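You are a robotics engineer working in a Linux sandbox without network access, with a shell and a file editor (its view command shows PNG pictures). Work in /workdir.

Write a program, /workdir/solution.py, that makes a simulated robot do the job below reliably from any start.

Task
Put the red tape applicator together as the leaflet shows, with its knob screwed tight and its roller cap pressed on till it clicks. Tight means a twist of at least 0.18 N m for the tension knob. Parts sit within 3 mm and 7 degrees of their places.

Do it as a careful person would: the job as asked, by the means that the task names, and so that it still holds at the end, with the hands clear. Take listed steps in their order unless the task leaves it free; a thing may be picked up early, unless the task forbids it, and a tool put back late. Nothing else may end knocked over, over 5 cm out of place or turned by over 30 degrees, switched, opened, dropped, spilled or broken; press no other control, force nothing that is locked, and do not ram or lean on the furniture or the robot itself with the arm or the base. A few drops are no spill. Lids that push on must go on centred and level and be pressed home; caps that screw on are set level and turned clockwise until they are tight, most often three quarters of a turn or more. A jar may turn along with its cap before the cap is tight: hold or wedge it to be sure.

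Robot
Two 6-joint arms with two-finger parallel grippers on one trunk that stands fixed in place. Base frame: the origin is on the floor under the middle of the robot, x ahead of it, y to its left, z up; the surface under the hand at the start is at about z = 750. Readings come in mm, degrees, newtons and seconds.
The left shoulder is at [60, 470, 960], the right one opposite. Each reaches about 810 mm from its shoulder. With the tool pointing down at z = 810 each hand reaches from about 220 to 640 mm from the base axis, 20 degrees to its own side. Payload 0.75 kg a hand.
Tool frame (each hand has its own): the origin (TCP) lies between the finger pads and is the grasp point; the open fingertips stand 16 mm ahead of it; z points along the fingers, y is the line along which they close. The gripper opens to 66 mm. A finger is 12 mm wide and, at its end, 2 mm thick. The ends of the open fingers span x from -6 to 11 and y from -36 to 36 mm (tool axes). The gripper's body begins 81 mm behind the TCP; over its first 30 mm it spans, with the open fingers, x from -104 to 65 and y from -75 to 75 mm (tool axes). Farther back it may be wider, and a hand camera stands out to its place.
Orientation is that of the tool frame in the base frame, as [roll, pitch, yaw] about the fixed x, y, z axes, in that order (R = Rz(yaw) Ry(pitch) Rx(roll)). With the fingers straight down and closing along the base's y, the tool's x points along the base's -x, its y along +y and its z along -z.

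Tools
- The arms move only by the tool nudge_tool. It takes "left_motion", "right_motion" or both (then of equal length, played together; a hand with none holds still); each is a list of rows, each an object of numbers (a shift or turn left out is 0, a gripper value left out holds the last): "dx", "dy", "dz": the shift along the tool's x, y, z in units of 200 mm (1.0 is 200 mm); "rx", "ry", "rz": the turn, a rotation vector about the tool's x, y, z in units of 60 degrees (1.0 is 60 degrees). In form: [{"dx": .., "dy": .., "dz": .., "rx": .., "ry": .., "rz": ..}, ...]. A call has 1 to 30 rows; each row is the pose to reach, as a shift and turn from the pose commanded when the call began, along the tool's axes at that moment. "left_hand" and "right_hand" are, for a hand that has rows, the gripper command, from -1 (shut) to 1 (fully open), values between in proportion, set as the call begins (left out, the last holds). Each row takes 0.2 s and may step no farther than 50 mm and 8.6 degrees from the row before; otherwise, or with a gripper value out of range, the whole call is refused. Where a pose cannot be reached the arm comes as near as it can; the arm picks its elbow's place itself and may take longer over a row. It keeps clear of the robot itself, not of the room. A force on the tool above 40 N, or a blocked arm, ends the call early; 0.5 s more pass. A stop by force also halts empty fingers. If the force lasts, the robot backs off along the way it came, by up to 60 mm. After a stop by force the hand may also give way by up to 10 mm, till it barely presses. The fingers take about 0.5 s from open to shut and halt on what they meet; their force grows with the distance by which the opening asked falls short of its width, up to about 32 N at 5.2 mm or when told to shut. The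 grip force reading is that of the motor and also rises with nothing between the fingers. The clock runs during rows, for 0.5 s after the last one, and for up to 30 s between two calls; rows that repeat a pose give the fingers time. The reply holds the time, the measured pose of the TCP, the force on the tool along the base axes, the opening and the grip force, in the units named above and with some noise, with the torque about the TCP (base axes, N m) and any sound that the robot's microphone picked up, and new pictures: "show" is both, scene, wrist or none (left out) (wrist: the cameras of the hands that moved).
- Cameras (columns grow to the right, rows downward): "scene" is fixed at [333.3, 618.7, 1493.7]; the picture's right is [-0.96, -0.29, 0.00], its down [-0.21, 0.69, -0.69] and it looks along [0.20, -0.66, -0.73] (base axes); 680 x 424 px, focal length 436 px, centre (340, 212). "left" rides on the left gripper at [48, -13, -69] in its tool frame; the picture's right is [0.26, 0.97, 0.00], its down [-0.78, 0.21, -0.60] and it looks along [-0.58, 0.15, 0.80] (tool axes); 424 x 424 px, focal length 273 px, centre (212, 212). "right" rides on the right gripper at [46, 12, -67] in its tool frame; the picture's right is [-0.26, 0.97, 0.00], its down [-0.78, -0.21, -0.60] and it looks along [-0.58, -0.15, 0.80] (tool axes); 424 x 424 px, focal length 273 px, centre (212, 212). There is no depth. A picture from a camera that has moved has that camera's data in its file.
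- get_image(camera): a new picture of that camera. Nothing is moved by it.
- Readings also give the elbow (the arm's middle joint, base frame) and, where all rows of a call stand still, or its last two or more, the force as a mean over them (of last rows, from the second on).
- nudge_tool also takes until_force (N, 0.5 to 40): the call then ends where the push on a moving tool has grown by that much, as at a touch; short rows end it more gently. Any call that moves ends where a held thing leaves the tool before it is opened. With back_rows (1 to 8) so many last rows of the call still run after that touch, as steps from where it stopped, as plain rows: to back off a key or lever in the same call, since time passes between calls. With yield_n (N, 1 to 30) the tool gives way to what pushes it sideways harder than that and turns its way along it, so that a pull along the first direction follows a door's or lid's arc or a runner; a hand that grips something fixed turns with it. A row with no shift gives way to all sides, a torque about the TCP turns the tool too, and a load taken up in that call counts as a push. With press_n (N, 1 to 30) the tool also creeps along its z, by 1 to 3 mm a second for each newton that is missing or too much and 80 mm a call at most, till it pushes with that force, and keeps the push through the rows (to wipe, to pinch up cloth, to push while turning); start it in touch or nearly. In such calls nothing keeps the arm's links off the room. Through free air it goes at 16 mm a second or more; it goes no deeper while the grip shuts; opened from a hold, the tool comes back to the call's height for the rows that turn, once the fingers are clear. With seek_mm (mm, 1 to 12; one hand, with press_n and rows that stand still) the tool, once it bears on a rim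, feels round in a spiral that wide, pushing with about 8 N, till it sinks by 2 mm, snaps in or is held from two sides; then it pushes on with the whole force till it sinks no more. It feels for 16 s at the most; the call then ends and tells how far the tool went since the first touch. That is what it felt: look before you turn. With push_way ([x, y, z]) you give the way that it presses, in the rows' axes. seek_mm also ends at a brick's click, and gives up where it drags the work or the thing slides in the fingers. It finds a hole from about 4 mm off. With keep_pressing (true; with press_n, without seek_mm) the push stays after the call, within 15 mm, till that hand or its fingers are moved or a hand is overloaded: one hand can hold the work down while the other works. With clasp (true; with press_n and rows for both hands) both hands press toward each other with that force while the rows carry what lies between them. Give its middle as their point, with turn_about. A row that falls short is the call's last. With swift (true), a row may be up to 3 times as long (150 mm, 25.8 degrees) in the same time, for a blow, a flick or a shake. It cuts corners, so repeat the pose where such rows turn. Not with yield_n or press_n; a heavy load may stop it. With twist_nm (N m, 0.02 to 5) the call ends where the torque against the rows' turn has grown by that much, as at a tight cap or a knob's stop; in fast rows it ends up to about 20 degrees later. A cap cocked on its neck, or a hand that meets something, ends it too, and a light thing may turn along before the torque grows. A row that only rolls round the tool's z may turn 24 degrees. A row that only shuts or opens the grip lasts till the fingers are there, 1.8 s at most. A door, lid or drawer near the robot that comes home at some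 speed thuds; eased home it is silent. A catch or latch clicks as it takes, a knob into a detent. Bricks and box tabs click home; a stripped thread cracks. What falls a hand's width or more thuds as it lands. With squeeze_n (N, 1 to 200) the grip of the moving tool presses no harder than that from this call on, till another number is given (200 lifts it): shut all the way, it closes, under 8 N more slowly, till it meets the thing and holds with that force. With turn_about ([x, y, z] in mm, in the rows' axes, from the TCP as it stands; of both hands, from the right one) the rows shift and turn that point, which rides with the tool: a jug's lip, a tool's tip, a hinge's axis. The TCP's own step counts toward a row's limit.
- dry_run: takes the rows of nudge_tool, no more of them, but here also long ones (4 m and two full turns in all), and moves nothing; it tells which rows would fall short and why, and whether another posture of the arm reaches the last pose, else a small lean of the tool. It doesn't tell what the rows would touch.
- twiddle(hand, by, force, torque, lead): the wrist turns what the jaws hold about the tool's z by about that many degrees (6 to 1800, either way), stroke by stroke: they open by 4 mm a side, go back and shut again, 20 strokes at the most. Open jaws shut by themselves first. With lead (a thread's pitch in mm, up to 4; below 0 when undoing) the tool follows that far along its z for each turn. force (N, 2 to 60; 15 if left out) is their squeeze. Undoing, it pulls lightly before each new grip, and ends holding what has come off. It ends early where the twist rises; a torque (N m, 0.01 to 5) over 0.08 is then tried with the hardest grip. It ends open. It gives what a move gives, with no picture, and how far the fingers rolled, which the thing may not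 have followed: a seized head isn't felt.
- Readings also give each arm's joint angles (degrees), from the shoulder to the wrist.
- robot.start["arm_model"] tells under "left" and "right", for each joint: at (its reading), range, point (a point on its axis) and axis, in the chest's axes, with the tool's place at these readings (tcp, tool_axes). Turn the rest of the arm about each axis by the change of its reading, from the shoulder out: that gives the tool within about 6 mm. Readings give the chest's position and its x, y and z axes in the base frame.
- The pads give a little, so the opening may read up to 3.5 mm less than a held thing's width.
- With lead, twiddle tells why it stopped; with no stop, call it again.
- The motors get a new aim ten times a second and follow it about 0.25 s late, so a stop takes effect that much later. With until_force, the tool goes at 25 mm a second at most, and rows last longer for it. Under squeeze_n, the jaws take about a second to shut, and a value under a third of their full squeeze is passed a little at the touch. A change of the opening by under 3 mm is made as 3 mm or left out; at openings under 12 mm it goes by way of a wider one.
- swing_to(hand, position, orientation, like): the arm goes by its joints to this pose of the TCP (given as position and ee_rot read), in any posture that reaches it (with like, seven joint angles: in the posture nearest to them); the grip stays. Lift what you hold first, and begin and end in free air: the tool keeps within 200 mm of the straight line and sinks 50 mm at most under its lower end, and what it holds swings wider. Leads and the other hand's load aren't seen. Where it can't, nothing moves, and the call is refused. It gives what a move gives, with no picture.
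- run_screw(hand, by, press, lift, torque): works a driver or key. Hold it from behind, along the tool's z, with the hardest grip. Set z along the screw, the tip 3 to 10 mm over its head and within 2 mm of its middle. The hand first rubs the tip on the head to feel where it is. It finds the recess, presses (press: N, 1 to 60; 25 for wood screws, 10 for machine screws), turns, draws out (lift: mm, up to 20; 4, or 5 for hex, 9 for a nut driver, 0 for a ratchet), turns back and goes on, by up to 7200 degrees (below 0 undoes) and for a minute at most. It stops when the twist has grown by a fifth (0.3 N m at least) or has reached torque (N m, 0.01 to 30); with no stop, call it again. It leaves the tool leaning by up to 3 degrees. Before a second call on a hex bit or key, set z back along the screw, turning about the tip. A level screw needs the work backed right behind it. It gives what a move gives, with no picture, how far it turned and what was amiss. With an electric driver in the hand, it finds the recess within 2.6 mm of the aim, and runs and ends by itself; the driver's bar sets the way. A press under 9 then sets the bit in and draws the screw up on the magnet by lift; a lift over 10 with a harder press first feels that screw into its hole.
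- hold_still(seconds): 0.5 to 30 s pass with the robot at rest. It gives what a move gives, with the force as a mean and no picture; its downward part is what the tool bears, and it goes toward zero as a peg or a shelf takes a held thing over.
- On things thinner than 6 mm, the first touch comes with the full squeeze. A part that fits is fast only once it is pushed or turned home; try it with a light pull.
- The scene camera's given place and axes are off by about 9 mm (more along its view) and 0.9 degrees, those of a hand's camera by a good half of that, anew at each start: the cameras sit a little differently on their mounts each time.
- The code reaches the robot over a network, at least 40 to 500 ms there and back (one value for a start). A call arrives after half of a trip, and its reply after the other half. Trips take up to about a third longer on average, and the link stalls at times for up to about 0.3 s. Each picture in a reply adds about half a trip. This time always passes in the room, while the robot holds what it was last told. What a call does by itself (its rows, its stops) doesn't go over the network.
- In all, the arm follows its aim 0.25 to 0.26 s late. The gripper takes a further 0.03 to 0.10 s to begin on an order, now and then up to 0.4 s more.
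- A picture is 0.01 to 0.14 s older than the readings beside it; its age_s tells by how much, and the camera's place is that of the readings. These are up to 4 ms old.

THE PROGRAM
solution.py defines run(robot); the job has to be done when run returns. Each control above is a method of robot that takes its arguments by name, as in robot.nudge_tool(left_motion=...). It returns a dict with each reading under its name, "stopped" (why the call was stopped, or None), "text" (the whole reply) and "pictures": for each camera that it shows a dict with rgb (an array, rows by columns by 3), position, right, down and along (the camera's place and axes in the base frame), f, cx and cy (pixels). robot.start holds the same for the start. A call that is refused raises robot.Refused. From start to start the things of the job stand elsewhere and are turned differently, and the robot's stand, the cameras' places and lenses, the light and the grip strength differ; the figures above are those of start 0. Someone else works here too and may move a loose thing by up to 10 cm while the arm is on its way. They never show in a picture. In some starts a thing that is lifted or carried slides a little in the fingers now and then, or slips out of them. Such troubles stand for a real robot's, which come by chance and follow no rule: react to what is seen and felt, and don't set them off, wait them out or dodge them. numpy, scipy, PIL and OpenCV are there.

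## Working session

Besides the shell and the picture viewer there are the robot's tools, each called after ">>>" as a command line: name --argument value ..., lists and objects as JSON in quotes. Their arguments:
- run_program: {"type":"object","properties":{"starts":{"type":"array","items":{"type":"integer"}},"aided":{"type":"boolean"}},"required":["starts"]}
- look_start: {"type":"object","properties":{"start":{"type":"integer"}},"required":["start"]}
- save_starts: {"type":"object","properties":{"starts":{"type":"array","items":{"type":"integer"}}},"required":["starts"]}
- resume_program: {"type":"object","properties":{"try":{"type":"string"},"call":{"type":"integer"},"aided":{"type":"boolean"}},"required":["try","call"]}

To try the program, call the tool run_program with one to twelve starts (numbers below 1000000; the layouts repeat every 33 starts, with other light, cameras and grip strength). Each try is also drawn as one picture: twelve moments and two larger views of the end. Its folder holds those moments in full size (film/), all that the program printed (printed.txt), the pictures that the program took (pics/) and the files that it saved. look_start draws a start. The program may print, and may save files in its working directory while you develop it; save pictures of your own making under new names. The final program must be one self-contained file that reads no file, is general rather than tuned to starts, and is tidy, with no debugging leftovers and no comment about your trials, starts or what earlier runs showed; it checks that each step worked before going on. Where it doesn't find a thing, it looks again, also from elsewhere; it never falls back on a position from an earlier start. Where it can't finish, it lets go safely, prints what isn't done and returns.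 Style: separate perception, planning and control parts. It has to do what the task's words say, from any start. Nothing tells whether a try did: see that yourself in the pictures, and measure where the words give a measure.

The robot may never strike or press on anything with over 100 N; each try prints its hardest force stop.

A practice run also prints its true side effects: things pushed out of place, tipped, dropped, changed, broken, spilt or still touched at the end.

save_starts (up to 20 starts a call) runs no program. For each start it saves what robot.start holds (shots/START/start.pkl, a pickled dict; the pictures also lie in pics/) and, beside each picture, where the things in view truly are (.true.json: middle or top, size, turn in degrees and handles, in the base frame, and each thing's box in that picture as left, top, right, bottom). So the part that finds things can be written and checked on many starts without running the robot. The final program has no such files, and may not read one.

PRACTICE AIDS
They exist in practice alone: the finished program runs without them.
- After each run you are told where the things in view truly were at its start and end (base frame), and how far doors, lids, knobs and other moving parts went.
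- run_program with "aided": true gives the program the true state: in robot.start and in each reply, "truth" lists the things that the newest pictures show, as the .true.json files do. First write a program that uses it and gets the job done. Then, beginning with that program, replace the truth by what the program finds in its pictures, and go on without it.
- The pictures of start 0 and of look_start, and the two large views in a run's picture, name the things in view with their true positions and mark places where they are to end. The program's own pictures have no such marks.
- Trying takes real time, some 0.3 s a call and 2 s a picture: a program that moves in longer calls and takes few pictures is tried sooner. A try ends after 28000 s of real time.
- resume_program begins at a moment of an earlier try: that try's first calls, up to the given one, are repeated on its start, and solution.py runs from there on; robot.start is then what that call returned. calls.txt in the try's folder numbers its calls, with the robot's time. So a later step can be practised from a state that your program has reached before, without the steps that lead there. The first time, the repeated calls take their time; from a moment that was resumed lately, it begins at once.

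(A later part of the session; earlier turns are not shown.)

```bash
cd /workdir && wc -l src/*.py && cat final.sh devmode.sh build.sh && ls runs | tail -5
```

```text
   158 src/a_geometry.py
   228 src/b_things.py
   130 src/c_arm.py
   524 src/d_perception.py
   398 src/e_planning.py
   169 src/f_control.py
   653 src/g_job.py
  2260 total
cd /workdir; sh build.sh; grep -v '#D$' dev/main.py > solution.py; python3 -m pyflakes solution.py 2>/dev/null; python3 -c "import ast;ast.parse(open('solution.py').read())"; wc -l solution.py
cd /workdir; sh build.sh; cp dev/harness.py solution.py
cd /workdir; cat src/[a-h]_*.py > dev/main.py
049_start85
049_start86
049_start87
049_start88
049_start89
```

```bash
cd /workdir && cat src/g_job.py
```

```text
# ---------------------------------------------------------------- the job

LOOSE_THINGS = ('ring', 'cap', 'grip', 'tape', 'hub', 'holder', 'roller', 'knob', 'collar')
# Where a part is tried on its guide, along and across the fingers' width.
HOPS = ((0, 0), (0, 0), (-1, 0), (0, 1.2), (0, -1.2), (1.2, 0), (-2.2, 0), (0, 2.2), (0, -2.2), (2.2, 0))
PITCH, STROKE = 1.25, 240 * DEG
# The twist that the knob needs, and the one that it is given if the fingers do not slip first (N m).
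TWIST_NEEDED, TWIST_WANTED = 0.18, 0.38
ATTEMPTS = 7


def surely_tight(twists):
    """Whether these peaks of the twist pass the needed one by more than friction can feign; repeats need less margin."""
    return any(sum(twist > TWIST_NEEDED + margin for twist in twists) >= count
               for margin, count in ((0.13, 1), (0.06, 2), (0.02, 4)))


class Bench:
    """Both hands and what they know of the scene; keeps that knowledge true by looking."""

    def __init__(self, robot):
        self.hands = {side: Hand(robot, side) for side in SIDES}
        self.arms = [hand.arm for hand in self.hands.values()]
        self.scene, self.calibration, self.missing, self.dropped = Scene(), Calibration(self.arms), {}, set()

    def go(self, hand, goal):
        if self.scene.board is None:
            hand.swing(goal)
        else:
            hand.travel(goal, Relief(self.scene))

    def park(self, hand):
        rest = pointing((290, 420 * SIDES[hand.side], 1010), 0)
        if norm(hand.place[:3, 3] - rest[:3, 3]) > 40:
            self.go(hand, rest)

    def use(self, arm):
        """The hand of this arm, with the other one out of its way or holding the frame."""
        left, right = self.hands.values()
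        if arm is right.arm:
            self.park(left)
            self.scene.brace = None
        elif self.scene.brace is None:
            self.park(right)
        return self.hands[arm.side]

    def survey(self):
        """Looks over the board with both hands, from higher up after a setback; calibrates, and finds the things."""
        pictures, distance = [], 330 + 10 * len(self.scene.mishaps)
        for arm in self.arms:
            hand = self.use(arm)
            own = [hand.picture]
            for x, y in ((260, 60), (520, 60), (540, 230), (500, 400), (250, 410), (250, 240)):
                self.go(hand, view_pose(arm, np.array([x, y * SIDES[arm.side], BOARD_Z]), distance, BOARD_Z + 170))
                own.append(hand.look())
            arm.mount = max(map(fit_mount, own), key=lambda fit: fit[1])[0]
            pictures += own[1:]
        for fit in filter(None, (find_frame(picture, self.scene) for picture in pictures)):
            self.calibration.add(fit)
        if not self.calibration.stands:
            raise Trouble('the frame is not to be seen')
        self.calibrate(4)
        for arm in self.arms:
            arm.board_tone = board_tone([picture for picture in pictures if picture.arm is arm])
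        self.scene.board = find_board(pictures)
        for name in LOOSE_THINGS:
            fit = find_thing(pictures, self.scene, name)
            if fit:
                self.record(name, fit.place)
        for name in LOOSE_THINGS:
            if name not in self.scene.loose:
                self.search(name)

    def calibrate(self, views):
        for arm in self.arms[::-1]:
            hand = self.use(arm)
            for place in telling_views(self.calibration, arm, self.calibration.stands[-1][:3, 3] + (0, 0, 20), views):
                self.go(hand, place)
                fit = find_frame(hand.look(), self.scene, self.calibration.stands[-1])
                log('  cal', arm.side, fit and (fit.count, fit.support, fit.agreement), len(self.calibration.stands))  #D
                if fit:
                    self.calibration.add(fit)
        self.scene.loose['frame'] = self.calibration.stands[-1]

    def record(self, name, place):
        for rest in rests_of(name):
            self.scene.loose.pop(rest, None)
            self.missing.pop(rest, None)
        self.scene.loose[name] = level(place, BOARD_Z)
        self.scene.homes.setdefault(name, self.scene.loose[name])
        if name == 'holder' and 'bar' not in self.scene.mounted:
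            self.scene.loose['bar'] = flat(*place[:2, 3], wrap(yaw_of(place) + 90 * DEG, np.pi) - 90 * DEG, BOARD_Z + 3)

    def lose(self, name, place):
        """Notes that a thing was let fall about here, so that it may rest in any way."""
        self.missing[name] = place
        self.dropped |= {part_of(name)} & set(SEATS)

    def search(self, name):
        """Looks for a thing around where it was, then all over the board."""
        points = list(apply(self.scene.board, list(product((-80, 80), range(-320, 321, 160), [0]))))
        last = self.missing.get(name, self.scene.loose.get(name))
        if last is not None:
            points = sorted(points + [np.r_[last[:2, 3], BOARD_Z]], key=lambda point: norm(point - last[:3, 3]))
        for point in points:
            hand = self.use(self.arms[int(point[1] < 0)])
            self.go(hand, view_pose(hand.arm, point, 300, BOARD_Z + 150))
            if name == 'frame':
                fit = find_frame(hand.look(), self.scene, last)
            else:
                fit = find_anyhow(hand.look(), self.scene, name)
            log('  search', name, point, fit and (fit.name, fit.place[:3, 3], yaw_of(fit.place) / DEG, keep(fit)), truth(name))  #D
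            if fit:
                self.record(fit.name, fit.place)
                return fit
        raise Trouble(f'the {name} is not to be seen')

    def views(self, hand, tool, *marks):
        return clearest_views(hand.picture.foreseen(opening=hand.opening, held=hand.held), self.scene, tool, marks)

    def sight(self, picture, name, point):
        """A loose thing's pose, level and true to this picture at this point of it; None if it is far from where it was."""
        last = self.scene.loose[name]
        fit = best_fit(picture, self.scene, name, last, belief((3, 3, 1), (0.3, 0.3, 2 if name == 'frame' else 6)))
        if part_of(name) in self.dropped:
            fit = find_anyhow(picture, self.scene, name)
        elif not fit.holds(40, 0.7 if name == 'frame' else 0.85):
            fit = locate(picture, self.scene, name, last[:2, 3])
        log('  seen', name, fit and (fit.place[:3, 3], yaw_of(fit.place) / DEG, fit.count, fit.support, fit.agreement), truth(name))  #D
        if fit is None:
            self.missing[name] = last
            return None
        keep(fit)  #D
        place = level_about(fit.place, point)
        self.record(fit.name, place)
        return place

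    def see_frame(self, hand, tool, point):
        """The frame's pose as seen from near this tool pose, true at this point of it."""
        for view in self.views(hand, tool, ('frame', point))[:5:2]:
            self.go(hand, view)
            frame = self.sight(self.look(hand), 'frame', point)
            if frame is not None:
                return frame
        raise Trouble('the frame is not where it was')

    def glance(self, picture, name, place, prior):
        """The fit of a thing that the hand is close over, or None if too little of it shows."""
        fit = best_fit(picture, self.scene, name, place, prior)
        log('  glance', name, fit.place[:3, 3] - place[:3, 3], fit.count, fit.support, fit.agreement)  #D
        if fit.count > 30 and (fit.quality() < 0.9 or norm(fit.place[:3, 3] - place[:3, 3]) > 8):
            keep(fit)  #D
            self.missing[name] = place
            raise Trouble(f'the {name} has been moved')
        return fit if fit.holds(40, 0.7) else None

    def look(self, hand, known=True):
        """A picture from this hand, which also tells how a held thing sits between the fingers."""
        picture = hand.look()
        if hand.held:
            fit = fit_held(picture, hand.pinch.pad, known)
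            log('  in hand', untwist(inv(picture.tool()) @ fit.place @ inv(hand.held[1]))[3:] / DEG, (inv(picture.tool()) @ fit.place - hand.held[1])[:3, 3], fit.count, fit.support, fit.agreement, hand.opening)  #D
            keep(fit) if fit.quality() < 1.5 else 0  #D
            if fit.quality() > 1:
                hand.held = picture.held = (fit.name, inv(picture.tool()) @ fit.place)
        return picture


class Handling(Bench):
    """Takes things up, and stands them elsewhere."""

    def take(self, name, plan):
        """Looks at a thing from above until it is where the plan has it, then picks it up."""
        seen = 'holder' if name == 'bar' else name
        point = (*(SPINDLE if name == 'frame' else (0, 0)), SHAPES[seen].height)
        for _ in range(4):
            move = plan()
            if move is None:
                raise Trouble(f'the {name} cannot be reached')
            hand = self.use(move.arm)
            log(' take', name, move.arm.side, 'tilt', lean_of(move.hold) / DEG, 'price', move.price, move.start[:3, 3])  #D
            hand.open()
            self.go(hand, self.views(hand, move.start @ move.hold, (seen, point))[0])
            found = self.sight(hand.look(), seen, point)
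            if found is None:
                self.search(seen)
            if name not in self.scene.loose:
                raise Trouble(f'the {part_of(name)} rests otherwise than it seemed')
            if found is None:
                continue
            place, period = self.scene.loose[name], SHAPES[name].period
            turn = wrap(yaw_of(place) - yaw_of(move.start), period) if period else 0
            if norm(place[:2, 3] - move.start[:2, 3]) < 10 and abs(turn) < 16 * DEG:
                start = flat(*place[:2, 3], yaw_of(move.start) + turn, place[2, 3] + 0.7 * (found[2, 3] - BOARD_Z))
                self.pick_up(hand, move._replace(start=start), seen)
                return hand, move
        raise Trouble(f'the {name} is not where it was seen')

    def pick_up(self, hand, move, seen):
        name, grasp = move.name, move.start @ move.hold
        above = grasp @ up(-30) if name in FALLEN else up(move.pinch.depth + 8) @ grasp
        hand.grip(move.opening)
        self.go(hand, above)
        hand.settle(above, TIP, 1.0, swerve=6)
        self.glance(hand.look(), seen, self.scene.loose[seen], belief((3, 3, 1.5), (0.4, 0.4, 3)))
        hand.slide(grasp, 8)
        hand.settle(grasp, TIP, 1.2, 2)
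        hand.grip(0)
        log('  gripped', hand.place[:3, 3] - grasp[:3, 3], hand.opening)  #D
        held = inv(move.hold)
        held[:3, 3] += (inv(hand.place) @ move.start - held)[:3, 3] * (1, 0, 1)
        hand.held, hand.pinch, hand.hold = (name, held), move.pinch, move.hold
        del self.scene.loose[name]
        hand.check_grip()
        hand.slide(up(25) @ grasp, 8)
        self.look(hand, known=False)

    def set_down(self, hand, goal):
        self.go(hand, up(15) @ goal @ inv(hand.held[1]))
        self.look(hand)
        self.hover(hand, up(6) @ goal, 1.5)
        hand.slide(up(-2) @ goal @ inv(hand.held[1]), 4)
        log('  set down', (hand.load() - goal)[:3, 3])  #D
        if lean_of(goal) > 5 * DEG:
            self.lose(hand.held[0], hand.load())
        else:
            self.record(hand.held[0], hand.load())
        self.let_go(hand)

    def hover(self, hand, place, tolerance):
        """Brings the held thing to rest in this pose."""
        held = hand.held[1]
        if norm(untwist(inv(hand.load()) @ place) / spread(12, 3)) > 1:
            hand.slide(up(6) @ place @ inv(held), 6)
        hand.approach(place @ inv(held), 6)
        hand.settle(place @ inv(held), held[:3, 3], tolerance, swerve=6)

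    def let_go(self, hand):
        hand.held = None
        hand.grip(max(hand.pinch.width + RELEASE_PLAY, 13))
        hand.slide(raised(hand.arm, hand.place, hand.place[2, 3] + hand.pinch.depth + 25), 12)
        hand.open()

    def carry(self, name, goals, prices=0):
        hand, move = self.take(name, lambda: plan_move(self.scene, self.arms, name, goals, prices))
        self.set_down(hand, move.goal)

    def set_aside(self, name, frame):
        self.carry(name, *side_spots(self.scene, name, frame, self.scene.loose[name][:2, 3]))

    def stand_up(self, name):
        """Raises a part that has fallen over, by quarter turns; it is first laid handier if need be."""
        for _ in range(6):
            for lost in list(self.missing):
                self.search(lost)
            rest = next(rest for rest in rests_of(name) if rest in self.scene.loose)
            if rest == name:
                return
            spots, prices = side_spots(self.scene, rest, self.scene.loose['frame'], self.scene.loose[rest][:2, 3])
            goals = raised_on(rest, spots, prices)
            if plan_move(self.scene, self.arms, rest, *goals) is None:
                goals = spots, prices + ease_of_raising(self.scene, self.arms, rest, spots)
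            if plan_move(self.scene, self.arms, rest, *goals) is None:
                self.carry(*making_way(self.scene, self.arms, rest))
            else:
                self.carry(rest, *goals)
        raise Trouble(f'the {name} does not stand up')

    def easiest_for(self, hand, places, prices=0):
        """Of these poses for the thing that this hand took last, the one that it reaches best, or None."""
        hold = inv(hand.held[1]) if hand.held else hand.hold
        return easiest(hand.arm, Relief(self.scene), places, hold, hand.pinch.width + RELEASE_PLAY, prices)[1]

    def put_away(self, hand):
        """Stands the held thing on a free spot of the board, or else lays it down as it hangs in the fingers."""
        name, held = hand.held
        if name == 'frame':
            spots, prices = frame_stops(self.scene, work_place(self.scene, self.arms)[0])
        elif name == 'holder':
            spots, prices = level(hand.load(), BOARD_Z)[None], 0
        else:
            spots, prices = side_spots(self.scene, name, self.scene.loose['frame'], hand.place[:2, 3])
        spot = self.easiest_for(hand, spots, prices)
        if spot is None:
            hanging = pointing((0, 0, 0), 0) @ held
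            corners = apply(hanging, SHAPES[name].corners)
            hanging = pose((*-corners.mean(0)[:2], -corners[:, 2].min())) @ hanging
            spot = self.easiest_for(hand, spots @ hanging, prices)
        if spot is None:
            raise Trouble(f'there is no room for the {name}')
        self.set_down(self.use(hand.arm), spot)

    def bring_frame(self):
        """Stands the frame where both hands reach it well."""
        goal, names = work_place(self.scene, self.arms)
        log('frame to', goal[:2, 3], yaw_of(goal) / DEG, names)  #D
        for name in names:
            self.set_aside(name, goal)
        for _ in range(2):
            if plan_move(self.scene, self.arms, 'frame', goal[None]) is None:
                self.carry('frame', *frame_stops(self.scene, goal))
        self.carry('frame', goal[None])
        fit = self.search('frame')
        if not self.scene.mounted:
< truncated lines 307-342 >
...          self.set_aside(name, self.scene.loose['frame'])
        self.take(name, plan)

    def line_up(self, hand, guide):
        """Takes a fresh look at the held part and at the frame; gives the frame's pose and the part's seat on it."""
        name = hand.held[0]
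        for _ in range(3):
            goal, last = self.easiest_for(hand, seats(self.scene, name)), self.scene.loose['frame']
            if goal is None:
                raise Trouble(f'the seat of the {name} cannot be reached')
            frame = self.see_frame(hand, goal @ inv(hand.held[1]), guide)
            if norm(apply(frame, guide) - apply(last, guide)) < 12:
                return frame, inv(last) @ goal
        raise Trouble('the frame does not stay in its place')

    def feel(self, hand, entry):
        """Presses the held part on its guide; tells whether it has gone in."""
        push, enough = (6, 2.2) if hand.held[0] in ('knob', 'cap') else (8, 4)
        hand.slide(up(-push) @ entry @ inv(hand.held[1]), 3)
        if hand.held[0] != 'bar':  # Its end would be hidden in the socket.
            self.look(hand)
        log('   feel', 0, tuple((hand.load() - entry)[:3, 3] @ np.c_[np.cross(hand.place[:3, 1], (0, 0, 1)), hand.place[:3, 1], (0, 0, 1)]), hand.reply[hand.side + '_wrist_force'])  #D
        return (hand.load() - entry)[2, 3] < -enough and lean_of(hand.load()) < 5 * DEG

    def insert(self, hand):
        """Brings the held part into its guide; gives the pose in which it is to be let go."""
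        name = hand.held[0]
        spot, _, top = SEATS[name]
        guide = np.r_[spot, top]
        frame, seat = self.line_up(hand, guide)
        mouth = level(seat, top)
        self.go(hand, up(20) @ frame @ mouth @ inv(hand.held[1]))
        for number, (along, across) in enumerate(HOPS):
            hand.slide(up(9) @ frame @ mouth @ inv(hand.held[1]), 6)
            picture = self.look(hand)
            if name == 'knob' and number and tape_offset(picture, apply(frame, guide)[:2], 10)[2] > 5:
                hand.slide(up(-4) @ frame @ mouth @ inv(hand.held[1]), 3)
                return frame @ seat
            fit = self.glance(picture, 'frame', frame, belief((2.5, 2.5, 0.7) if number else 0.7, (0.2, 0.2, 0.5), pose(guide)))
            log('   guide', fit and apply(fit.place, guide) - apply(frame, guide))  #D
            frame = level_about(fit.place, guide) if fit else frame
            self.record('frame', frame)
            sideways = hand.place[:3, 1] * (1, 1, 0)
            entry = pose(along * np.cross(sideways, (0, 0, 1)) + across * sideways) @ frame @ mouth
            self.hover(hand, up(3.5) @ entry, 0.6)
            if self.feel(hand, entry):
                hand.shift(hand.strain() * (1, 1, 0))
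                felt = (inv(frame) @ hand.load() - mouth)[:3, 3] * (name != 'grip', 1, 0)
                return frame @ pose(felt) @ seat
            hand.shift((0, 0, 12))
        if name != 'bar':
            self.dropped.add(name)
            self.put_away(hand)
        raise Trouble(f'the {name} does not go in')

    def lower(self, hand, goal):
        """Takes the held part down its guide, in stages so as not to force it."""
        name, held = hand.held
        rise = (hand.load() - goal)[2, 3]
        for height in [rise - 12] * int(rise > 20) + [-2]:
            hand.slide(up(height) @ goal @ inv(held), 8)
            log('  lower', height, (hand.load() - goal)[:3, 3] @ goal[:3, :3], hand.reply[hand.side + '_wrist_force'])  #D
            if (hand.load() - goal)[2, 3] > height + 7:
                raise Trouble(f'the {name} does not go down')
        if name == 'grip':
            hand.settle(goal @ inv(held), held[:3, 3], 0.8, 6)

    def put_on(self, hand):
        save(self, 'put_on', hand)  #D
        name, self.worker = hand.held[0], self.use(hand.arm)
        hand.sounds.clear()
        goal = self.insert(hand)
        if name not in ('knob', 'cap'):
            self.lower(hand, goal)
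        self.scene.mounted[name] = nearest_seat(self.scene, name, goal)
        if name not in ('knob', 'cap'):
            self.let_go(hand)

    def press_cap(self, hand):
        """Pushes the cap down till it clicks, in the fingers or else under their tips."""
        seat = self.scene.places()['cap']
        if hand.held is None:
            hand.grip(0)
            self.go(hand, up(hand.pinch.depth + 8) @ seat @ hand.hold)
            hand.settle(up(hand.pinch.depth + 8) @ seat @ hand.hold, TIP, 0.7)
            hand.shift((0, 0, -8))
        spot = hand.place[:2, 3]
        for _ in range(9):
            if not hand.heard('snap'):
                hand.shift((*0.5 * (spot - hand.place[:2, 3]), -3))
                log('  press', hand.place[:3, 3], hand.reply[hand.side + '_wrist_force'])  #D
        if not hand.heard('snap'):
            raise Trouble('the cap does not click')
        self.let_go(hand)

    def steady(self):
        """Holds the frame down with the right hand's shut fingers, beside the socket, which would turn against them."""
        hand, spot = self.use(self.arms[1]), np.r_[PIN, PIN_TOP]
        hand.open()
        point = apply(self.scene.loose['frame'], spot)
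        self.see_frame(hand, pointing(point, azimuth(hand.arm, point)), spot)
        place = brace_pose(self.scene, hand.arm)
        if place is None:
            raise Trouble('there is no room to hold the frame')
        hand.grip(0)
        self.go(hand, up(25) @ place)
        hand.settle(up(25) @ place, TIP, 1.5)
        hand.slide(up(-2) @ place, 5)
        for _ in range(5):
            if hand.strain()[2] < 6:
                hand.shift((0, 0, -3))
        log('  braced', apply(inv(self.scene.loose['frame']) @ hand.place, TIP), hand.strain(), hand.reply[hand.side + '_wrist_force'])  #D
        self.scene.brace = hand.place

    def screw(self, hand):
        """Runs the knob down in long strokes till the twist rises; then tightens it."""
        if hand.held is None:
            hand.open()
            self.go(hand, up(8) @ self.easiest_for(hand, seats(self.scene, 'knob')) @ hand.hold)
        seated = bool(self.knob_twists)
        for _ in range(20):
            if hand.held is None:
                self.grip_knob(hand)
            if seated:
                self.knob_twists.append(self.tighten(hand))
                seated = self.knob_twists[-1] > 0.1
            else:
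                seated = not self.run_down(hand)
            self.release_knob(hand)
            if surely_tight(self.knob_twists):
                return self.let_go(hand)
        raise Trouble('the knob does not get tight')

    def run_down(self, hand):
        """Gives the knob one long stroke; tells whether it ran freely."""
        start = hand.joints[5]
        free = hand.turn(np.clip(start + 135 * DEG, 10 * DEG, STROKE), PITCH, twist_nm=0.12)
        log('   turn', self.knob_turns, hand.joints[5] / DEG, hand.torque, (hand.place @ hand.held[1])[:3, 3], hand.opening, hand.reply[hand.side + '_wrist_force'])  #D
        self.knob_turns += (start - hand.joints[5]) / (2 * np.pi)
        if free:
            self.knob_drags.append(hand.torque)
        return free

    def release_knob(self, hand):
        yaw = yaw_of(inv(self.scene.loose['frame']) @ hand.load())
        self.scene.mounted['knob'], hand.held = flat(*SPINDLE, yaw, SEATS['knob'][1]), None
        hand.open()

    def grip_knob(self, hand):
        """Turns the open hand back and takes the knob where it is seen."""
        knob = up(max(0, 6 - self.knob_turns) * PITCH) @ self.scene.places()['knob']
        hand.roll(STROKE / 2 - hand.joints[5])
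        knob = min(alike('knob', knob), key=lambda place: abs(wrap(yaw_of(place @ hand.hold) - yaw_of(hand.place))))
        hand.slide(knob @ hand.hold, 5)
        fit = fit_knob(hand.look(), knob)
        if fit is None:
            raise Trouble('the knob is not where it was')
        log('   knob', fit.place[:3, 3] - knob[:3, 3], wrap(yaw_of(fit.place) - yaw_of(knob)) / DEG, fit.support, fit.agreement, truth('knob'), truth('frame'))  #D
        self.scene.loose['frame'] = pose((*(fit.place - knob)[:2, 3], 0)) @ self.scene.loose['frame']
        grasp = level(fit.place) @ hand.hold
        hand.slide(grasp, 5, **hand.fingers(42))
        hand.settle(grasp, (0, 0, 10), 0.9, 3)
        hand.grip(0)
        hand.held = ('knob', inv(hand.hold))
        hand.shift((0, 0, -3))

    def tighten(self, hand):
        """Turns on in short steps till the twist is high enough or falls off; gives its peak, less the wrist's drag."""
        twists, peak = [0], 0
        for _ in range(25):
            hand.turn(3 * DEG)
            twists.append(hand.torque - np.median(self.knob_drags or [0.2]))
            log('   tight', hand.joints[5] / DEG, twists[-1], (hand.place @ hand.held[1])[:3, 3], hand.opening, hand.reply[hand.side + '_wrist_force'])  #D
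            peak = max(peak, np.mean(twists[-2:]))
            if peak > TWIST_WANTED or np.mean(twists[-2:]) < peak - 0.06:
                break
        return peak

    def brush_in(self):
        """Brushes over the palm grip from both ends with shut fingers, which slides it off a shoulder of its notch."""
        for arm, first, last in filter(None, (brush_stroke(self.scene, self.arms, end) for end in (1, -1))):
            hand = self.use(arm)
            log('  brush', arm.side, first[:3, 3], lean_of(first) / DEG)  #D
            hand.grip(0)
            self.go(hand, first)
            hand.settle(first, TIP, 0.7)
            hand.slide(last, 3)
            hand.slide(raised(arm, last, last[2, 3] + 40))
            hand.open()

    def sits(self, hand, name, rise=0):
        """Whether a look shows a mounted part in its place, or this far above it."""
        guide, shape = np.r_[SEATS[name][0], SEATS[name][2]], SHAPES[name]
        marks = [('frame', guide), (name, (0.8 * shape.radius, 0, shape.height))]
        for turn in (0, 45, -45):
            self.go(hand, self.views(hand, self.scene.places()[name] @ flat(0, 0, turn * DEG, 0) @ hand.hold, *marks)[0])
            frame = self.sight(hand.look(), 'frame', guide)
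            if frame is None:
                self.search('frame')
                self.use(hand.arm)
                continue
            seat = up(rise) @ frame @ self.scene.mounted[name]
            fit = fit_seated(hand.picture, self.scene, name, seat)
            middle = up(shape.height / 2)
            miss = untwist(inv(seat @ middle) @ fit.place @ middle)
            keep(fit)  #D
            log('  after', miss / spread(1, 1), fit.count, fit.support, fit.agreement, truth(name), truth('frame'))  #D
            if fit.holds(12, 0.6) and norm(miss[:2]) < 2.5 and abs(miss[2]) < 4 and norm(miss[3:5]) < 6 * DEG:
                return name != 'grip' or abs(miss[4]) < 2.5 * DEG
        return False

    def check(self, hand, name):
        """Makes sure that a part sits in its place; one that is seen to lie elsewhere has to be mounted anew."""
        if self.sits(hand, name):
            return
        log('  sits', False)  #D
        for _ in range(2 * (name == 'grip')):
            self.brush_in()
            if self.sits(self.use(hand.arm), name):
                return
        fit = find_anyhow(hand.picture, self.scene, name)
        if fit and fit.holds(40, 0.8) and norm((fit.place - self.scene.places()[name])[:2, 3]) > 12:
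            del self.scene.mounted[name]
            self.dropped.add(name)
            self.record(fit.name, fit.place)
            raise Trouble(f'the {name} lies beside its place')
        self.unconfirmed.append(name)

    def look_in_seat(self, name):
        """Takes a part as put on if it has slipped out over its guide and is seen to have dropped onto it."""
        lost = self.missing[name]
        seat = nearest_seat(self.scene, name, lost)
        if norm((self.scene.loose['frame'] @ seat - lost)[:2, 3]) < 25:
            self.scene.mounted[name] = seat
            try:
                if self.sits(self.use(self.worker.arm), name, UNFASTENED.get(name, 0)):
                    del self.missing[name]
            finally:
                if name in self.missing:
                    del self.scene.mounted[name]

    def mount(self, name):
        """Mounts one part, from whatever state an earlier attempt has left."""
        log('MOUNT', name)  #D
        if name in self.missing:
            self.look_in_seat(name)
        for lost in list(self.missing):
            self.search(lost)
        if name not in self.scene.mounted:
            for hand in self.hands.values():
                if hand.held and (hand.held[0] != name or self.easiest_for(hand, seats(self.scene, name)) is None):
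                    self.put_away(hand)
            if not any(hand.held for hand in self.hands.values()):
                self.fetch(name)
        if name == 'knob':
            self.steady()
        if name not in self.scene.mounted:
            self.put_on(next(hand for hand in self.hands.values() if hand.held))
        hand = self.use(self.worker.arm)
        if name == 'knob':
            self.screw(hand)
            self.park(self.use(self.arms[1]))
        elif name == 'cap':
            self.press_cap(hand)
        self.check(hand, name)
        self.done.append(name)

    def persist(self, step, *arguments):
        for attempt in range(ATTEMPTS):
            try:
                if attempt:
                    for hand in self.hands.values():
                        self.withdraw(hand)
                return step(*arguments)
            except Exception as setback:
                print(f'Setback: {setback}.')
                isinstance(setback, Trouble) or log(__import__('traceback').format_exc()[-700:])  #D
                self.scene.mishaps += [hand.place for hand in self.hands.values()]
                log('SETBACK', setback)  #D
                save(self, 'run')  #D
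        for hand in self.hands.values():
            with suppress(Exception):
                self.withdraw(hand)
        raise Trouble('too many setbacks')

    def leave(self, hand):
        """Stands down what the hand still holds, and takes it clear."""
        if hand.held:
            self.put_away(hand)
        self.park(self.use(hand.arm))

    def run(self):
        try:
            self.persist(self.survey)
            for name in SEATS:
                if name in self.done: continue  #D
                save(self, 'run')  #D
                self.persist(self.mount, name)
        except Trouble as trouble:
            print(f'Giving up: {trouble}.')
        finally:
            for hand in self.hands.values():
                with suppress(Trouble):
                    self.persist(self.leave, hand)
        undone = [name for name in SEATS if name not in self.done]
        print(f'Not mounted: {", ".join(undone)}.' if undone else 'All parts are mounted.')
        if self.unconfirmed:
            print(f'Not seen to sit right: {", ".join(self.unconfirmed)}.')


def run(robot):
    Job(robot).run()
```

```bash
cd /workdir && sed -n 305,345p src/g_job.py; cat dev/harness.py; cat resume.txt 2>/dev/null
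```

```text
        fit = self.search('frame')
        if not self.scene.mounted:
            self.calibration.add(fit, moved=True)
            self.calibrate(2)

    def withdraw(self, hand):
        """After a setback: notes what has left the fingers, and lifts the hand clear."""
        if hand.held and (not hand.holds() or hand.held[0] in self.scene.mounted):
            if hand.held[0] not in self.scene.mounted:
                self.lose(hand.held[0], hand.load())
            hand.held = None
        if hand.held is None and hand.opening < FULL_OPENING - 3:
            hand.grip(hand.opening + RELEASE_PLAY)
        if hand.side == 'right' and self.scene.brace is not None:
            self.use(hand.arm)
        if hand.place[2, 3] < BOARD_Z + 150:
            hand.slide(raised(hand.arm, hand.place, BOARD_Z + 160), 10)


class Job(Handling):
    """Mounts the parts in the leaflet's order."""

    def __init__(self, robot):
        super().__init__(robot)
        self.done, self.unconfirmed = [], []
        self.worker, self.knob_turns, self.knob_drags, self.knob_twists = None, 0, [], []

    def fetch(self, name):
        def plan():
            arms, steepest = (self.arms[:1], 0) if name == 'knob' else (self.arms, 90)
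            return plan_move(self.scene, arms, name, seats(self.scene, name), 0, steepest)
        self.stand_up(name)
        if strain_at_work(self.arms, self.scene.loose['frame']) > (20 if self.scene.mounted else 0):
            self.bring_frame()
        if plan() is None and not within_reach(self.scene, self.arms, name):
            self.carry(*making_way(self.scene, self.arms, name))
        if plan() is None:
            self.set_aside(name, self.scene.loose['frame'])
        self.take(name, plan)

    def line_up(self, hand, guide):
import sys, os, traceback; sys.path.insert(0,'/workdir/dev')
import main; from main import *; from rec import *; del run
np.set_printoptions(precision=1,suppress=True,linewidth=200)
def fmt(a):
    if isinstance(a,(float,np.floating)): return '%.2f'%a
    if isinstance(a,(tuple,list)): return '('+' '.join(map(fmt,a))+')'
    if isinstance(a,dict): return ' '.join(f'{k}={fmt(v)}' for k,v in a.items())
    if isinstance(a,np.ndarray) and a.ndim==1: return '['+' '.join('%.1f'%x for x in a)+']'
    return str(a)
def run(robot):
    R=Rec(robot); out=open('out.txt','w'); base=[0]
    N=lambda: len(R.log)-1+base[0]
    main.log=lambda *a: print(N(),*map(fmt,a),file=out,flush=True)
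    def truth(n):
        t=R.truth.get(n); return t and 'T[%.0f %.0f %.0f y%.0f t%.0f]'%(*t['centre'][:2],t['foot_top_z'][0],t['yaw'],t['tilt'])
    main.truth=truth
    def keep(f):
        import load; cv2.imwrite('fit_%03d_%s.jpg'%(N(),f.name),load.show(f,212,2,1.3))
    main.keep=keep
    class P(pickle.Pickler):
        def persistent_id(s,o): return 'R' if o is R else None
    class U(pickle.Unpickler):
        def persistent_load(s,i): return R
    def save(job,method,*args):
        with open('ck_%d.pkl'%N(),'wb') as f: P(f).dump((job,method,args))
        main.log('ck',method)
    main.save=save
    try:
        if robot.start['t']>0:
            f=open('/workdir/resume.txt').read().split(); base[0]=int(f[1])
            job,method,args=U(open(f'/workdir/runs/{f[0]}/ck_{f[1]}.pkl','rb')).load()
            for k,v in vars(Scene()).items(): vars(job.scene).setdefault(k,v)
            for k,v in job.scene.loose.items(): job.scene.homes.setdefault(k,v)
            main.Bench.survey=lambda s:None; vars(job).setdefault('dropped',set()); vars(job).setdefault('knob_twists',[])
            if len(f)>2:
                import exp; return getattr(exp,f[2])(job,main,*map(float,f[3:]))
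            getattr(job,method)(*args)
            if method!='run': job.run()
        else: Job(R).run()
    except Exception: print(traceback.format_exc()[-900:],file=out,flush=True)
    finally: main.log('end t',R.log[-1][2].get('t')); R.save()
032_start29 430 dropsee 0 80
```

```bash
cd /workdir && cat src/f_control.py src/b_things.py
```

```text
# ---------------------------------------------------------------- control

class Hand:
    """Moves one hand to true poses, leading each soft joint by its sag and its friction.

    joints, place: where the hand is; target: the joints last wanted; aim: the joints last commanded;
    way: how each joint last moved, from -1 to 1; held: the name of what it holds and that thing's pose in the tool.
    """

    def __init__(self, robot, side):
        self.robot, self.side, self.arm = robot, side, Arm(robot.start, side)
        self.way, self.held, self.pinch, self.hold, self.sounds = np.zeros(6), None, None, None, []
        self.note(robot.start)
        self.picture = Picture(self.arm, robot.start)
        self.target, self.aim = self.joints, self.joints + self.lead(self.joints, self.way)

    @property
    def place(self):
        return self.arm.place(self.joints)

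    def load(self):
        """The pose of the held thing."""
        return self.place @ self.held[1]

    def note(self, reply):
        self.reply, self.joints, self.opening = reply, self.arm.read(reply), reply[self.side + '_gripper_width']
        self.torque = reply[self.side + '_torque'][2]
        if reply.get('heard'):
            log('   heard', reply['heard'])  #D
            self.sounds.append(str(reply['heard']))

    def holds(self):
        """Whether the fingers still stand as wide as what they took."""
        return self.held is not None and -4.5 < self.opening - self.pinch.width < 2.5 and self.opening > 0.6

    def heard(self, word):
        return any(word in sound for sound in self.sounds)

    def check_grip(self):
        if self.held and not self.holds():
            raise Trouble(f'the {self.held[0]} is not between the fingers')

    def lead(self, joints, way):
        """By how much the command has to be ahead of joints that move this way."""
        load = np.clip(np.sin(joints[1]), -0.3, 0.8)
        sag = np.array([0, -0.72 - 0.9 * load, -0.52, 0, 0, 0])
        return (sag + way * np.array([0.24, 0.48 + 0.45 * load, 0.38, 0.15, 0.08, 0.18])) * DEG

    def send(self, aims, **options):
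        back = inv(self.arm.chain(self.aim)[0])
        rows = [untwist(back @ self.arm.chain(aim)[0]) / spread(200, 60) for aim in aims]
        motion = [dict(zip(('dx', 'dy', 'dz', 'rx', 'ry', 'rz'), map(float, row))) for row in rows]
        self.note(self.robot.nudge_tool(**{self.side + '_motion': motion}, **options))
        self.aim = aims[-1]
        if self.reply['stopped']:
            log('   stopped:', self.reply['stopped'])  #D
            self.way = np.zeros(6)
            self.target, self.aim = self.joints, self.joints + self.lead(self.joints, self.way)
        self.check_grip()

    def follow(self, path, **options):
        """Runs along a path of joints; tells whether it got to the end."""
        offset, aims = self.aim - self.target - self.lead(self.target, self.way), []
        for joints in path:
            self.way, self.target = np.clip(self.way + (joints - self.target) / (0.06 * DEG), -1, 1), joints
            aims.append(joints + self.lead(joints, self.way) + offset)
        for first in range(0, len(aims), 30):
            self.send(aims[first:first + 30], **options)
            if self.reply['stopped']:
                return False
        return True

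    def reach(self, goal, near=None):
        joints = self.arm.solve(goal, near, spare=1)
        if joints is None:
            raise Trouble('a pose is out of reach')
        return joints

    def swing(self, goal, speed=30):
        """Goes by the joints to a pose, through free air."""
        end, start = self.reach(goal), self.joints
        places = [self.arm.place(start + (end - start) * share) for share in np.linspace(0, 1, 9)]
        steps = np.array([untwist(inv(a) @ b) for a, b in zip(places, places[1:])])
        rows = int(8 * 1.57 * max(norm(steps[:, :3]).max() / speed, norm(steps[:, 3:]).max() / (7 * DEG))) + 2
        self.target = self.aim - self.lead(start, self.way)
        if not self.follow([start + (end - start) * share for share in eased(rows)] + [end]):
            raise Trouble('the arm was stopped on its way')
        self.aim = np.clip(self.aim, *(self.joints + self.lead(self.joints, way) for way in (-1.5, 1.5)))
        self.target = self.joints

    def slide(self, goal, speed=12, **options):
        """Goes straight to a pose; tells whether it got to the end."""
        start, path = self.arm.place(self.target), [self.target]
        step = untwist(inv(start) @ goal)
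        for share in eased(int(1.57 * max(norm(step[:3]) / speed, norm(step[3:]) / (4 * DEG))) + 1):
            path.append(self.reach(between(start, goal, share), path[-1]))
        return self.follow(path[1:] + path[-1:], **options)

    def shift(self, step, speed=4, **options):
        return self.slide(pose(step) @ self.arm.place(self.target), speed, **options)

    def strain(self):
        """How far the hand is from where it is sent, which tells how hard it presses."""
        return self.place[:3, 3] - self.arm.place(self.target)[:3, 3]

    def approach(self, goal, swerve=0):
        """Comes down on a pose close by in an arc, as joints that stick land truly only at the end of a longer move."""
        path, side = [self.target], azimuth(self.arm, goal[:3, 3]) + np.pi / 2
        for share, height in ((0.3, 3), (0.8, 7), (1, 10), (0.7, 9), (0.35, 7), (0.1, 4.5), (0, 2), (0, 0.6), (0, 0), (0, 0)):
            offset = (swerve * share * np.cos(side), swerve * share * np.sin(side), height)
            path.append(self.reach(pose(offset) @ goal, path[-1]))
        self.follow(path[1:])

    def settle(self, goal, point, tolerance, tries=5, swerve=0):
        """In free air, corrects until this point of the tool is where the goal has it."""
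        for attempt in range(tries):
            miss = apply(goal, point) - apply(self.place, point)
            log('   settle', miss)  #D
            if max(norm(miss[:2]), -miss[2]) > (7.5 if attempt else 15):
                raise Trouble('something holds the hand up')
            if norm(miss[:2]) < tolerance * (1 + attempt / 6) and abs(miss[2]) < 1.2 + tolerance:
                break
            self.approach(pose(0.75 * miss) @ self.arm.place(self.target), swerve)
        joints = self.arm.solve(goal, self.joints, spare=1)
        self.target = self.joints if joints is None else joints

    def roll(self, angle):
        """Turns the last joint alone, counter-clockwise from above."""
        shares = np.linspace(0, 1, int(abs(angle) / (20 * DEG)) + 2)[1:]
        self.follow([self.target + np.r_[np.zeros(5), angle * share] for share in shares])

    def turn(self, angle, lead=0, **options):
        """Turns the held thing clockwise about its upright, sinking by the lead for each turn; tells if it got there."""
        start, path = self.arm.place(self.target), [self.target]
        centre = apply(start, self.held[1][:3, 3])
        for turned in np.linspace(0, angle, int(angle / (8.01 * DEG)) + 2)[1:]:
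            goal = pose(centre - (0, 0, lead * turned / (2 * np.pi)), (0, 0, -turned)) @ pose(-centre) @ start
            path.append(self.reach(goal, path[-1]))
        return self.follow(path[1:], **options)

    def travel(self, goal, relief):
        """Goes up, across and down to a pose, clear of all things."""
        first, last = route(self.arm, relief, self.joints, goal, hand_points(self.opening, self.held))
        if norm(first[:3, 3] - self.place[:3, 3]) > 1:
            self.slide(first, 20)
        self.swing(last, 22 if self.held else 35)
        if norm(last[:3, 3] - goal[:3, 3]) > 1:
            self.slide(goal, 20)

    def fingers(self, opening):
        return {self.side + '_hand': float(np.clip(2 * opening / FULL_OPENING - 1, -1, 1))}

    def grip(self, opening, **options):
        self.send([self.aim] * 3, **self.fingers(opening), **options)

    def open(self):
        if self.opening < FULL_OPENING - 3:
            self.grip(FULL_OPENING)

    def look(self):
        self.send([self.aim], show='wrist')
        self.picture = Picture(self.arm, self.reply, self.held)
        return self.picture


def eased(rows):
    return np.sin(np.linspace(0, np.pi / 2, rows + 1)[1:]) ** 2


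# ---------------------------------------------------------------- models of the things

class Shape:
    """A thing with its origin under its middle.

    solids: the prisms that have its colour; others: further ones; edges: the lines that show on it;
    rounds: (centre, radius, bottom, top) of round walls, whose outlines depend on the view;
    period: the turn after which it looks the same, 0 if round.
    """

    def __init__(self, solids, edges, rounds=(), period=0, others=()):
        self.solids, self.bodies, self.edges = solids, solids + list(others), np.array(edges, float)
        self.rounds, self.period = rounds, period * DEG
        self.corners = np.vstack([solid.corners for solid in self.bodies])
        self.height, self.radius = self.corners[:, 2].max(), norm(self.corners[:, :2]).max()
        grid = at_height(np.mgrid[-96:97:12, -96:97:12].reshape(2, -1).T, 1.5)
        self.underside = np.r_[grid[self.distance(grid) < 0] * (1, 1, 0), self.corners[self.corners[:, 2] < 5]]

    def distance(self, points):
        return np.min([solid.distance(points) for solid in self.bodies], 0)

    def edges_from(self, eye):
        sides = []
        for centre, radius, bottom, top in self.rounds:
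            x, y = eye[:2] - centre
            for way in (-1, 1):
                angle = np.arctan2(y, x) + way * np.arccos(min(1, radius / np.hypot(x, y)))
                point = centre + radius * np.array([np.cos(angle), np.sin(angle)])
                sides.append(((*point, bottom), (*point, top)))
        return np.r_[self.edges, np.reshape(sides, (-1, 2, 3))]


class Fallen(Shape):
    """A part at rest otherwise than upright, taken as a thing of its own whose +x end is to be raised.

    rest: the part's pose in these axes; rises: angles of raising after which it settles a step nearer to upright.
    """

    def __init__(self, upright, turns, period, rises):
        turn = pose(turn=Rotation.from_euler('zxy', turns, degrees=True).as_rotvec())
        corners = apply(turn, upright.corners)
        middle = (corners.min(0) + corners.max(0)) / 2
        self.upright, self.rest, self.rises = upright, pose((*-middle[:2], -corners[:, 2].min())) @ turn, rises
        super().__init__([solid.moved(self.rest) for solid in upright.solids], [], period=period)
        self.underside = self.corners

    def edges_from(self, eye):
        return apply(self.rest, self.upright.edges_from(apply(inv(self.rest), eye)))


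def circle(radius, z, centre=(0, 0)):
    return loop(at_height(polygon(radius, 40 if radius > 20 else 24 if radius > 6 else 12, centre), z))


def round_shape(radius, height, bore):
    edges = circle(radius, 0) + circle(radius, height) + circle(bore, 0) + circle(bore, height)
    return Shape([Prism(polygon(radius, 24), 0, height)], edges, [(np.zeros(2), radius, 0, height)])


def box_shape(length, width, height):
    solid = Prism(rectangle(-length / 2, length / 2, -width / 2, width / 2), 0, height)
    return Shape([solid], solid.edges(), period=180)


def grip_shape():
    """A channel that is open below, with a flared mouth."""
    solid = Prism(rectangle(-34.75, 34.75, -6.2, 6.2), 0, 41.4)
    slot = [(3.15, 0), (1.75, 3), (1.75, 34.5), (-1.75, 34.5), (-1.75, 3), (-3.15, 0)]
    near, far = (np.array([(x, y, z) for y, z in slot]) for x in (-34.75, 34.75))
    edges = loop(near)[1:] + loop(far)[1:] + [(near[0], far[0]), (near[-1], far[-1])]
    return Shape([solid], solid.edges() + edges, period=180)


def bar_shape():
    """The edges across its ends count several times, as they alone show how it sits in the fingers."""
    face = [(8.3, 0), (9.8, 4), (9.8, 56), (8.3, 60), (-8.3, 60), (-9.8, 56), (-9.8, 4), (-8.3, 0)]
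    near, far = (np.array([(x, y, z) for x, z in face]) for y in (-1.45, 1.45))
    across = [(near[k], far[k]) for k in (0, 1, 3, 4, 6, 7)]
    solids = [Prism(rectangle(-x, x, -1.45, 1.45), z, 60 - z) for x, z in face[:2]]
    return Shape(solids, loop(near) + loop(far) + 4 * across, period=360)


def knob_shape():
    body = Prism(polygon(16, 12), 4.1, 16)
    edges = body.edges() + circle(4.25, 16) + circle(4.25, 0) + circle(9, 0) + circle(9, 4.1)
    return Shape([body, Prism(polygon(9, 12), 0, 4.1)], edges, period=30)


def tape_shape():
    outer, inner = polygon(50.55, 64), polygon(38.3, 64)
    solids = [Prism(np.r_[outer[np.arange(k - 5, k + 1)], inner[[k, k - 5]]], 0, 48) for k in range(0, 64, 4)]
    edges = circle(50.55, 0) + circle(50.55, 48) + circle(40.7, 48) + circle(37.9, 48)
    return Shape(solids, edges, [(np.zeros(2), 50.55, 0, 48)])


def cap_shape():
    solids = [Prism(polygon(7.5, 24), 0, 11.9), Prism(polygon(5.3, 24), 0, 14)]
    return Shape(solids, circle(7.5, 0) + circle(7.5, 11.9) + circle(3, 0), [(np.zeros(2), 7.5, 0, 11.9)])


def hub_shape():
    solids = [Prism(polygon(43, 40), 0, 3), Prism(polygon(11, 24), 0, 53)]
    solids += [Prism(outline, 0, top) for half, top in ((37.1, 34), (33, 42.3))
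               for outline in (rectangle(-half, half, -1.4, 1.4), rectangle(-1.4, 1.4, -half, half))]
    edges = circle(43, 3) + circle(43, 0) + circle(11, 53) + circle(4.5, 53)
    for quarter, y in product(range(4), (-1.4, 1.4)):
        fin = [(11, y, 42.3), (33, y, 42.3), (37.1, y, 34), (37.1, y, 3)]
        edges += loop(apply(flat(0, 0, quarter * 90 * DEG, 0), fin))[1:]
    return Shape(solids, edges, period=90)


SPINDLE, SPINDLE_TOP = np.array([-25.13, -11.37]), 83.0
PIN, PIN_TOP = np.array([58.03, 10.6]), 65.8
SOCKET, SOCKET_TOP = np.array([71.0, 41.7]), 19.7
NOTCH, NOTCH_FLOOR = np.array([-21.12, 50.0]), 55.67
PLATE_TOP = 2.85


def frame_shape():
    plate = np.array([(85, 51.25), (-85, 51.25), (-79.09, 0.74), (-57.02, -41.3), (-25.17, -51.25), (4.84, -39.28),
                      (72.65, 0.54), (85.3, 34.65)])
    socket = Prism(rectangle(57.15, 84.75, 36.28, 47.06), PLATE_TOP, SOCKET_TOP)
    wall = [(-80.8, PLATE_TOP), (-80.8, 61.67), (-57.53, 61.67), (-57.53, NOTCH_FLOOR), (15.29, NOTCH_FLOOR),
            (15.29, 61.67), (42.47, 61.67), (42.47, PLATE_TOP)]
    inner, outer = (np.array([(x, y, z) for x, z in wall]) for y in (48.74, 51.25))
    edges = (loop(at_height(plate, PLATE_TOP)) + loop(at_height(plate, 0)) + socket.edges()[4:]
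             + loop(at_height(rectangle(60.5, 81.5, 39.78, 43.67), SOCKET_TOP))
             + loop(inner)[1:] + loop(outer)[1:] + list(zip(inner, outer))[1:-1]
             + circle(3.15, SPINDLE_TOP, SPINDLE) + circle(2.12, PIN_TOP, PIN))
    solids = [Prism(plate, 0, PLATE_TOP), socket] + [
        Prism(rectangle(x0, x1, 48.74, 51.25), 0, top)
        for x0, x1, top in ((-80.8, 42.47, NOTCH_FLOOR), (-80.8, -57.53, 61.67), (15.29, 42.47, 61.67))]
    rods = [(SPINDLE, 3.83, 20, SPINDLE_TOP - 2), (PIN, 2.87, 20, PIN_TOP - 2)]
    others = [Prism(polygon(radius - 0.1, 12, centre), 0, top + 1) for centre, radius, _, top in rods]
    return Shape(solids, edges, rods, 360, others)


SHAPES = {
    'frame': frame_shape(),
    'ring': round_shape(16, 8, 4.5),
    'hub': hub_shape(),
    'tape': tape_shape(),
    'collar': round_shape(13.05, 8, 4.45),
    'knob': knob_shape(),
    'roller': round_shape(11, 54, 3.5),
    'cap': cap_shape(),
    'holder': box_shape(69.8, 49.8, 20),
    'bar': bar_shape(),
    'grip': grip_shape(),
}
FALLEN = {
    'ring on its side': Fallen(SHAPES['ring'], (0, 0, 90), 180, (75, 65)),
    'hub on its side': Fallen(SHAPES['hub'], (45, 0, 116.6), 360, (106, 96, 86)),
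    'tape on its side': Fallen(SHAPES['tape'], (0, 0, 90), 180, (90, 80, 70)),
    'collar on its side': Fallen(SHAPES['collar'], (0, 0, 90), 180, (75, 65)),
    'knob on its side': Fallen(SHAPES['knob'], (15, 0, 90), 360, (85, 77, 70)),
    'knob on its head': Fallen(SHAPES['knob'], (15, 0, 180), 30, (90, 84, 78)),
    'roller on its side': Fallen(SHAPES['roller'], (0, 0, 90), 180, (90, 85)),
    'cap on its side': Fallen(SHAPES['cap'], (0, 0, 90), 360, (85, 75)),
    'cap on its rim': Fallen(SHAPES['cap'], (0, 0, 141), 360, (55, 65)),
    'cap on its head': Fallen(SHAPES['cap'], (0, 0, 180), 0, (85, 75)),
    'grip on its side': Fallen(SHAPES['grip'], (0, 90, 0), 360, (90,)),
    'grip on its end': Fallen(SHAPES['grip'], (0, 0, 90), 360, (90, 80, 70)),
    'grip on its head': Fallen(SHAPES['grip'], (0, 0, 180), 180, (90, 80, 70)),
}
SHAPES.update(FALLEN)


def part_of(name):
    return name.split()[0]


def rests_of(name):
    """The names of all ways in which this thing may rest, the upright one first."""
    return [other for other in SHAPES if part_of(other) == part_of(name)]


# In the leaflet's order: where on the frame each part goes, the height of its seat, and the height of what guides it.
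SEATS = {
    'ring': (SPINDLE, PLATE_TOP, SPINDLE_TOP),
    'hub': (SPINDLE, PLATE_TOP + 8, SPINDLE_TOP),
    'tape': (SPINDLE, PLATE_TOP + 11, PLATE_TOP + 50.3),
    'collar': (SPINDLE, PLATE_TOP + 61, SPINDLE_TOP),
    'knob': (SPINDLE, PLATE_TOP + 69, SPINDLE_TOP),
    'roller': (PIN, PLATE_TOP, PIN_TOP),
    'cap': (PIN, PLATE_TOP + 54.5, PIN_TOP),
    'bar': (SOCKET, PLATE_TOP, SOCKET_TOP),
    'grip': (NOTCH, 22.3, NOTCH_FLOOR),
}
# How far above their seats these parts rest before they are screwed or pressed down.
UNFASTENED = {'knob': 7.5, 'cap': 2.5}


class Scene:
    """Where the things are: loose ones in the base frame, mounted ones in the frame's axes.

    homes: where the things were first seen; brace: the pose of the hand that holds the frame down, while it does;
    mishaps: tool poses at setbacks.
    """

    def __init__(self):
        self.board, self.loose, self.mounted, self.homes, self.brace, self.mishaps = None, {}, {}, {}, None, []

    def places(self, **supposed):
        loose = {**self.loose, **supposed}
        on_frame = self.mounted.items() if 'frame' in loose else ()
        return {**loose, **{name: loose['frame'] @ seat for name, seat in on_frame}}

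    def others(self, *names, **supposed):
        parts = [part_of(name) for name in (*names, *supposed)]
        return [(name, place) for name, place in self.places(**supposed).items() if part_of(name) not in parts]

    def riders(self, name):
        """The things that go along with this one."""
        return {'frame': list(self.mounted), 'holder': ['bar'] * ('bar' in self.loose)}.get(name, [])

    def supposing(self, name, place):
        """A copy in which a loose thing stands elsewhere."""
        other, change = copy(self), place @ inv(self.loose[name])
        other.loose = {key: change @ old if key in (name, *self.riders(name)) else old for key, old in self.loose.items()}
        return other

    def within_board(self, points):
        """How far inside the board's border these points lie."""
        local = (points[..., :2] - self.board[:2, 3]) @ self.board[:2, :2]
        return (np.array(BOARD_SIZE) / 2 - np.abs(local)).min(-1)
```

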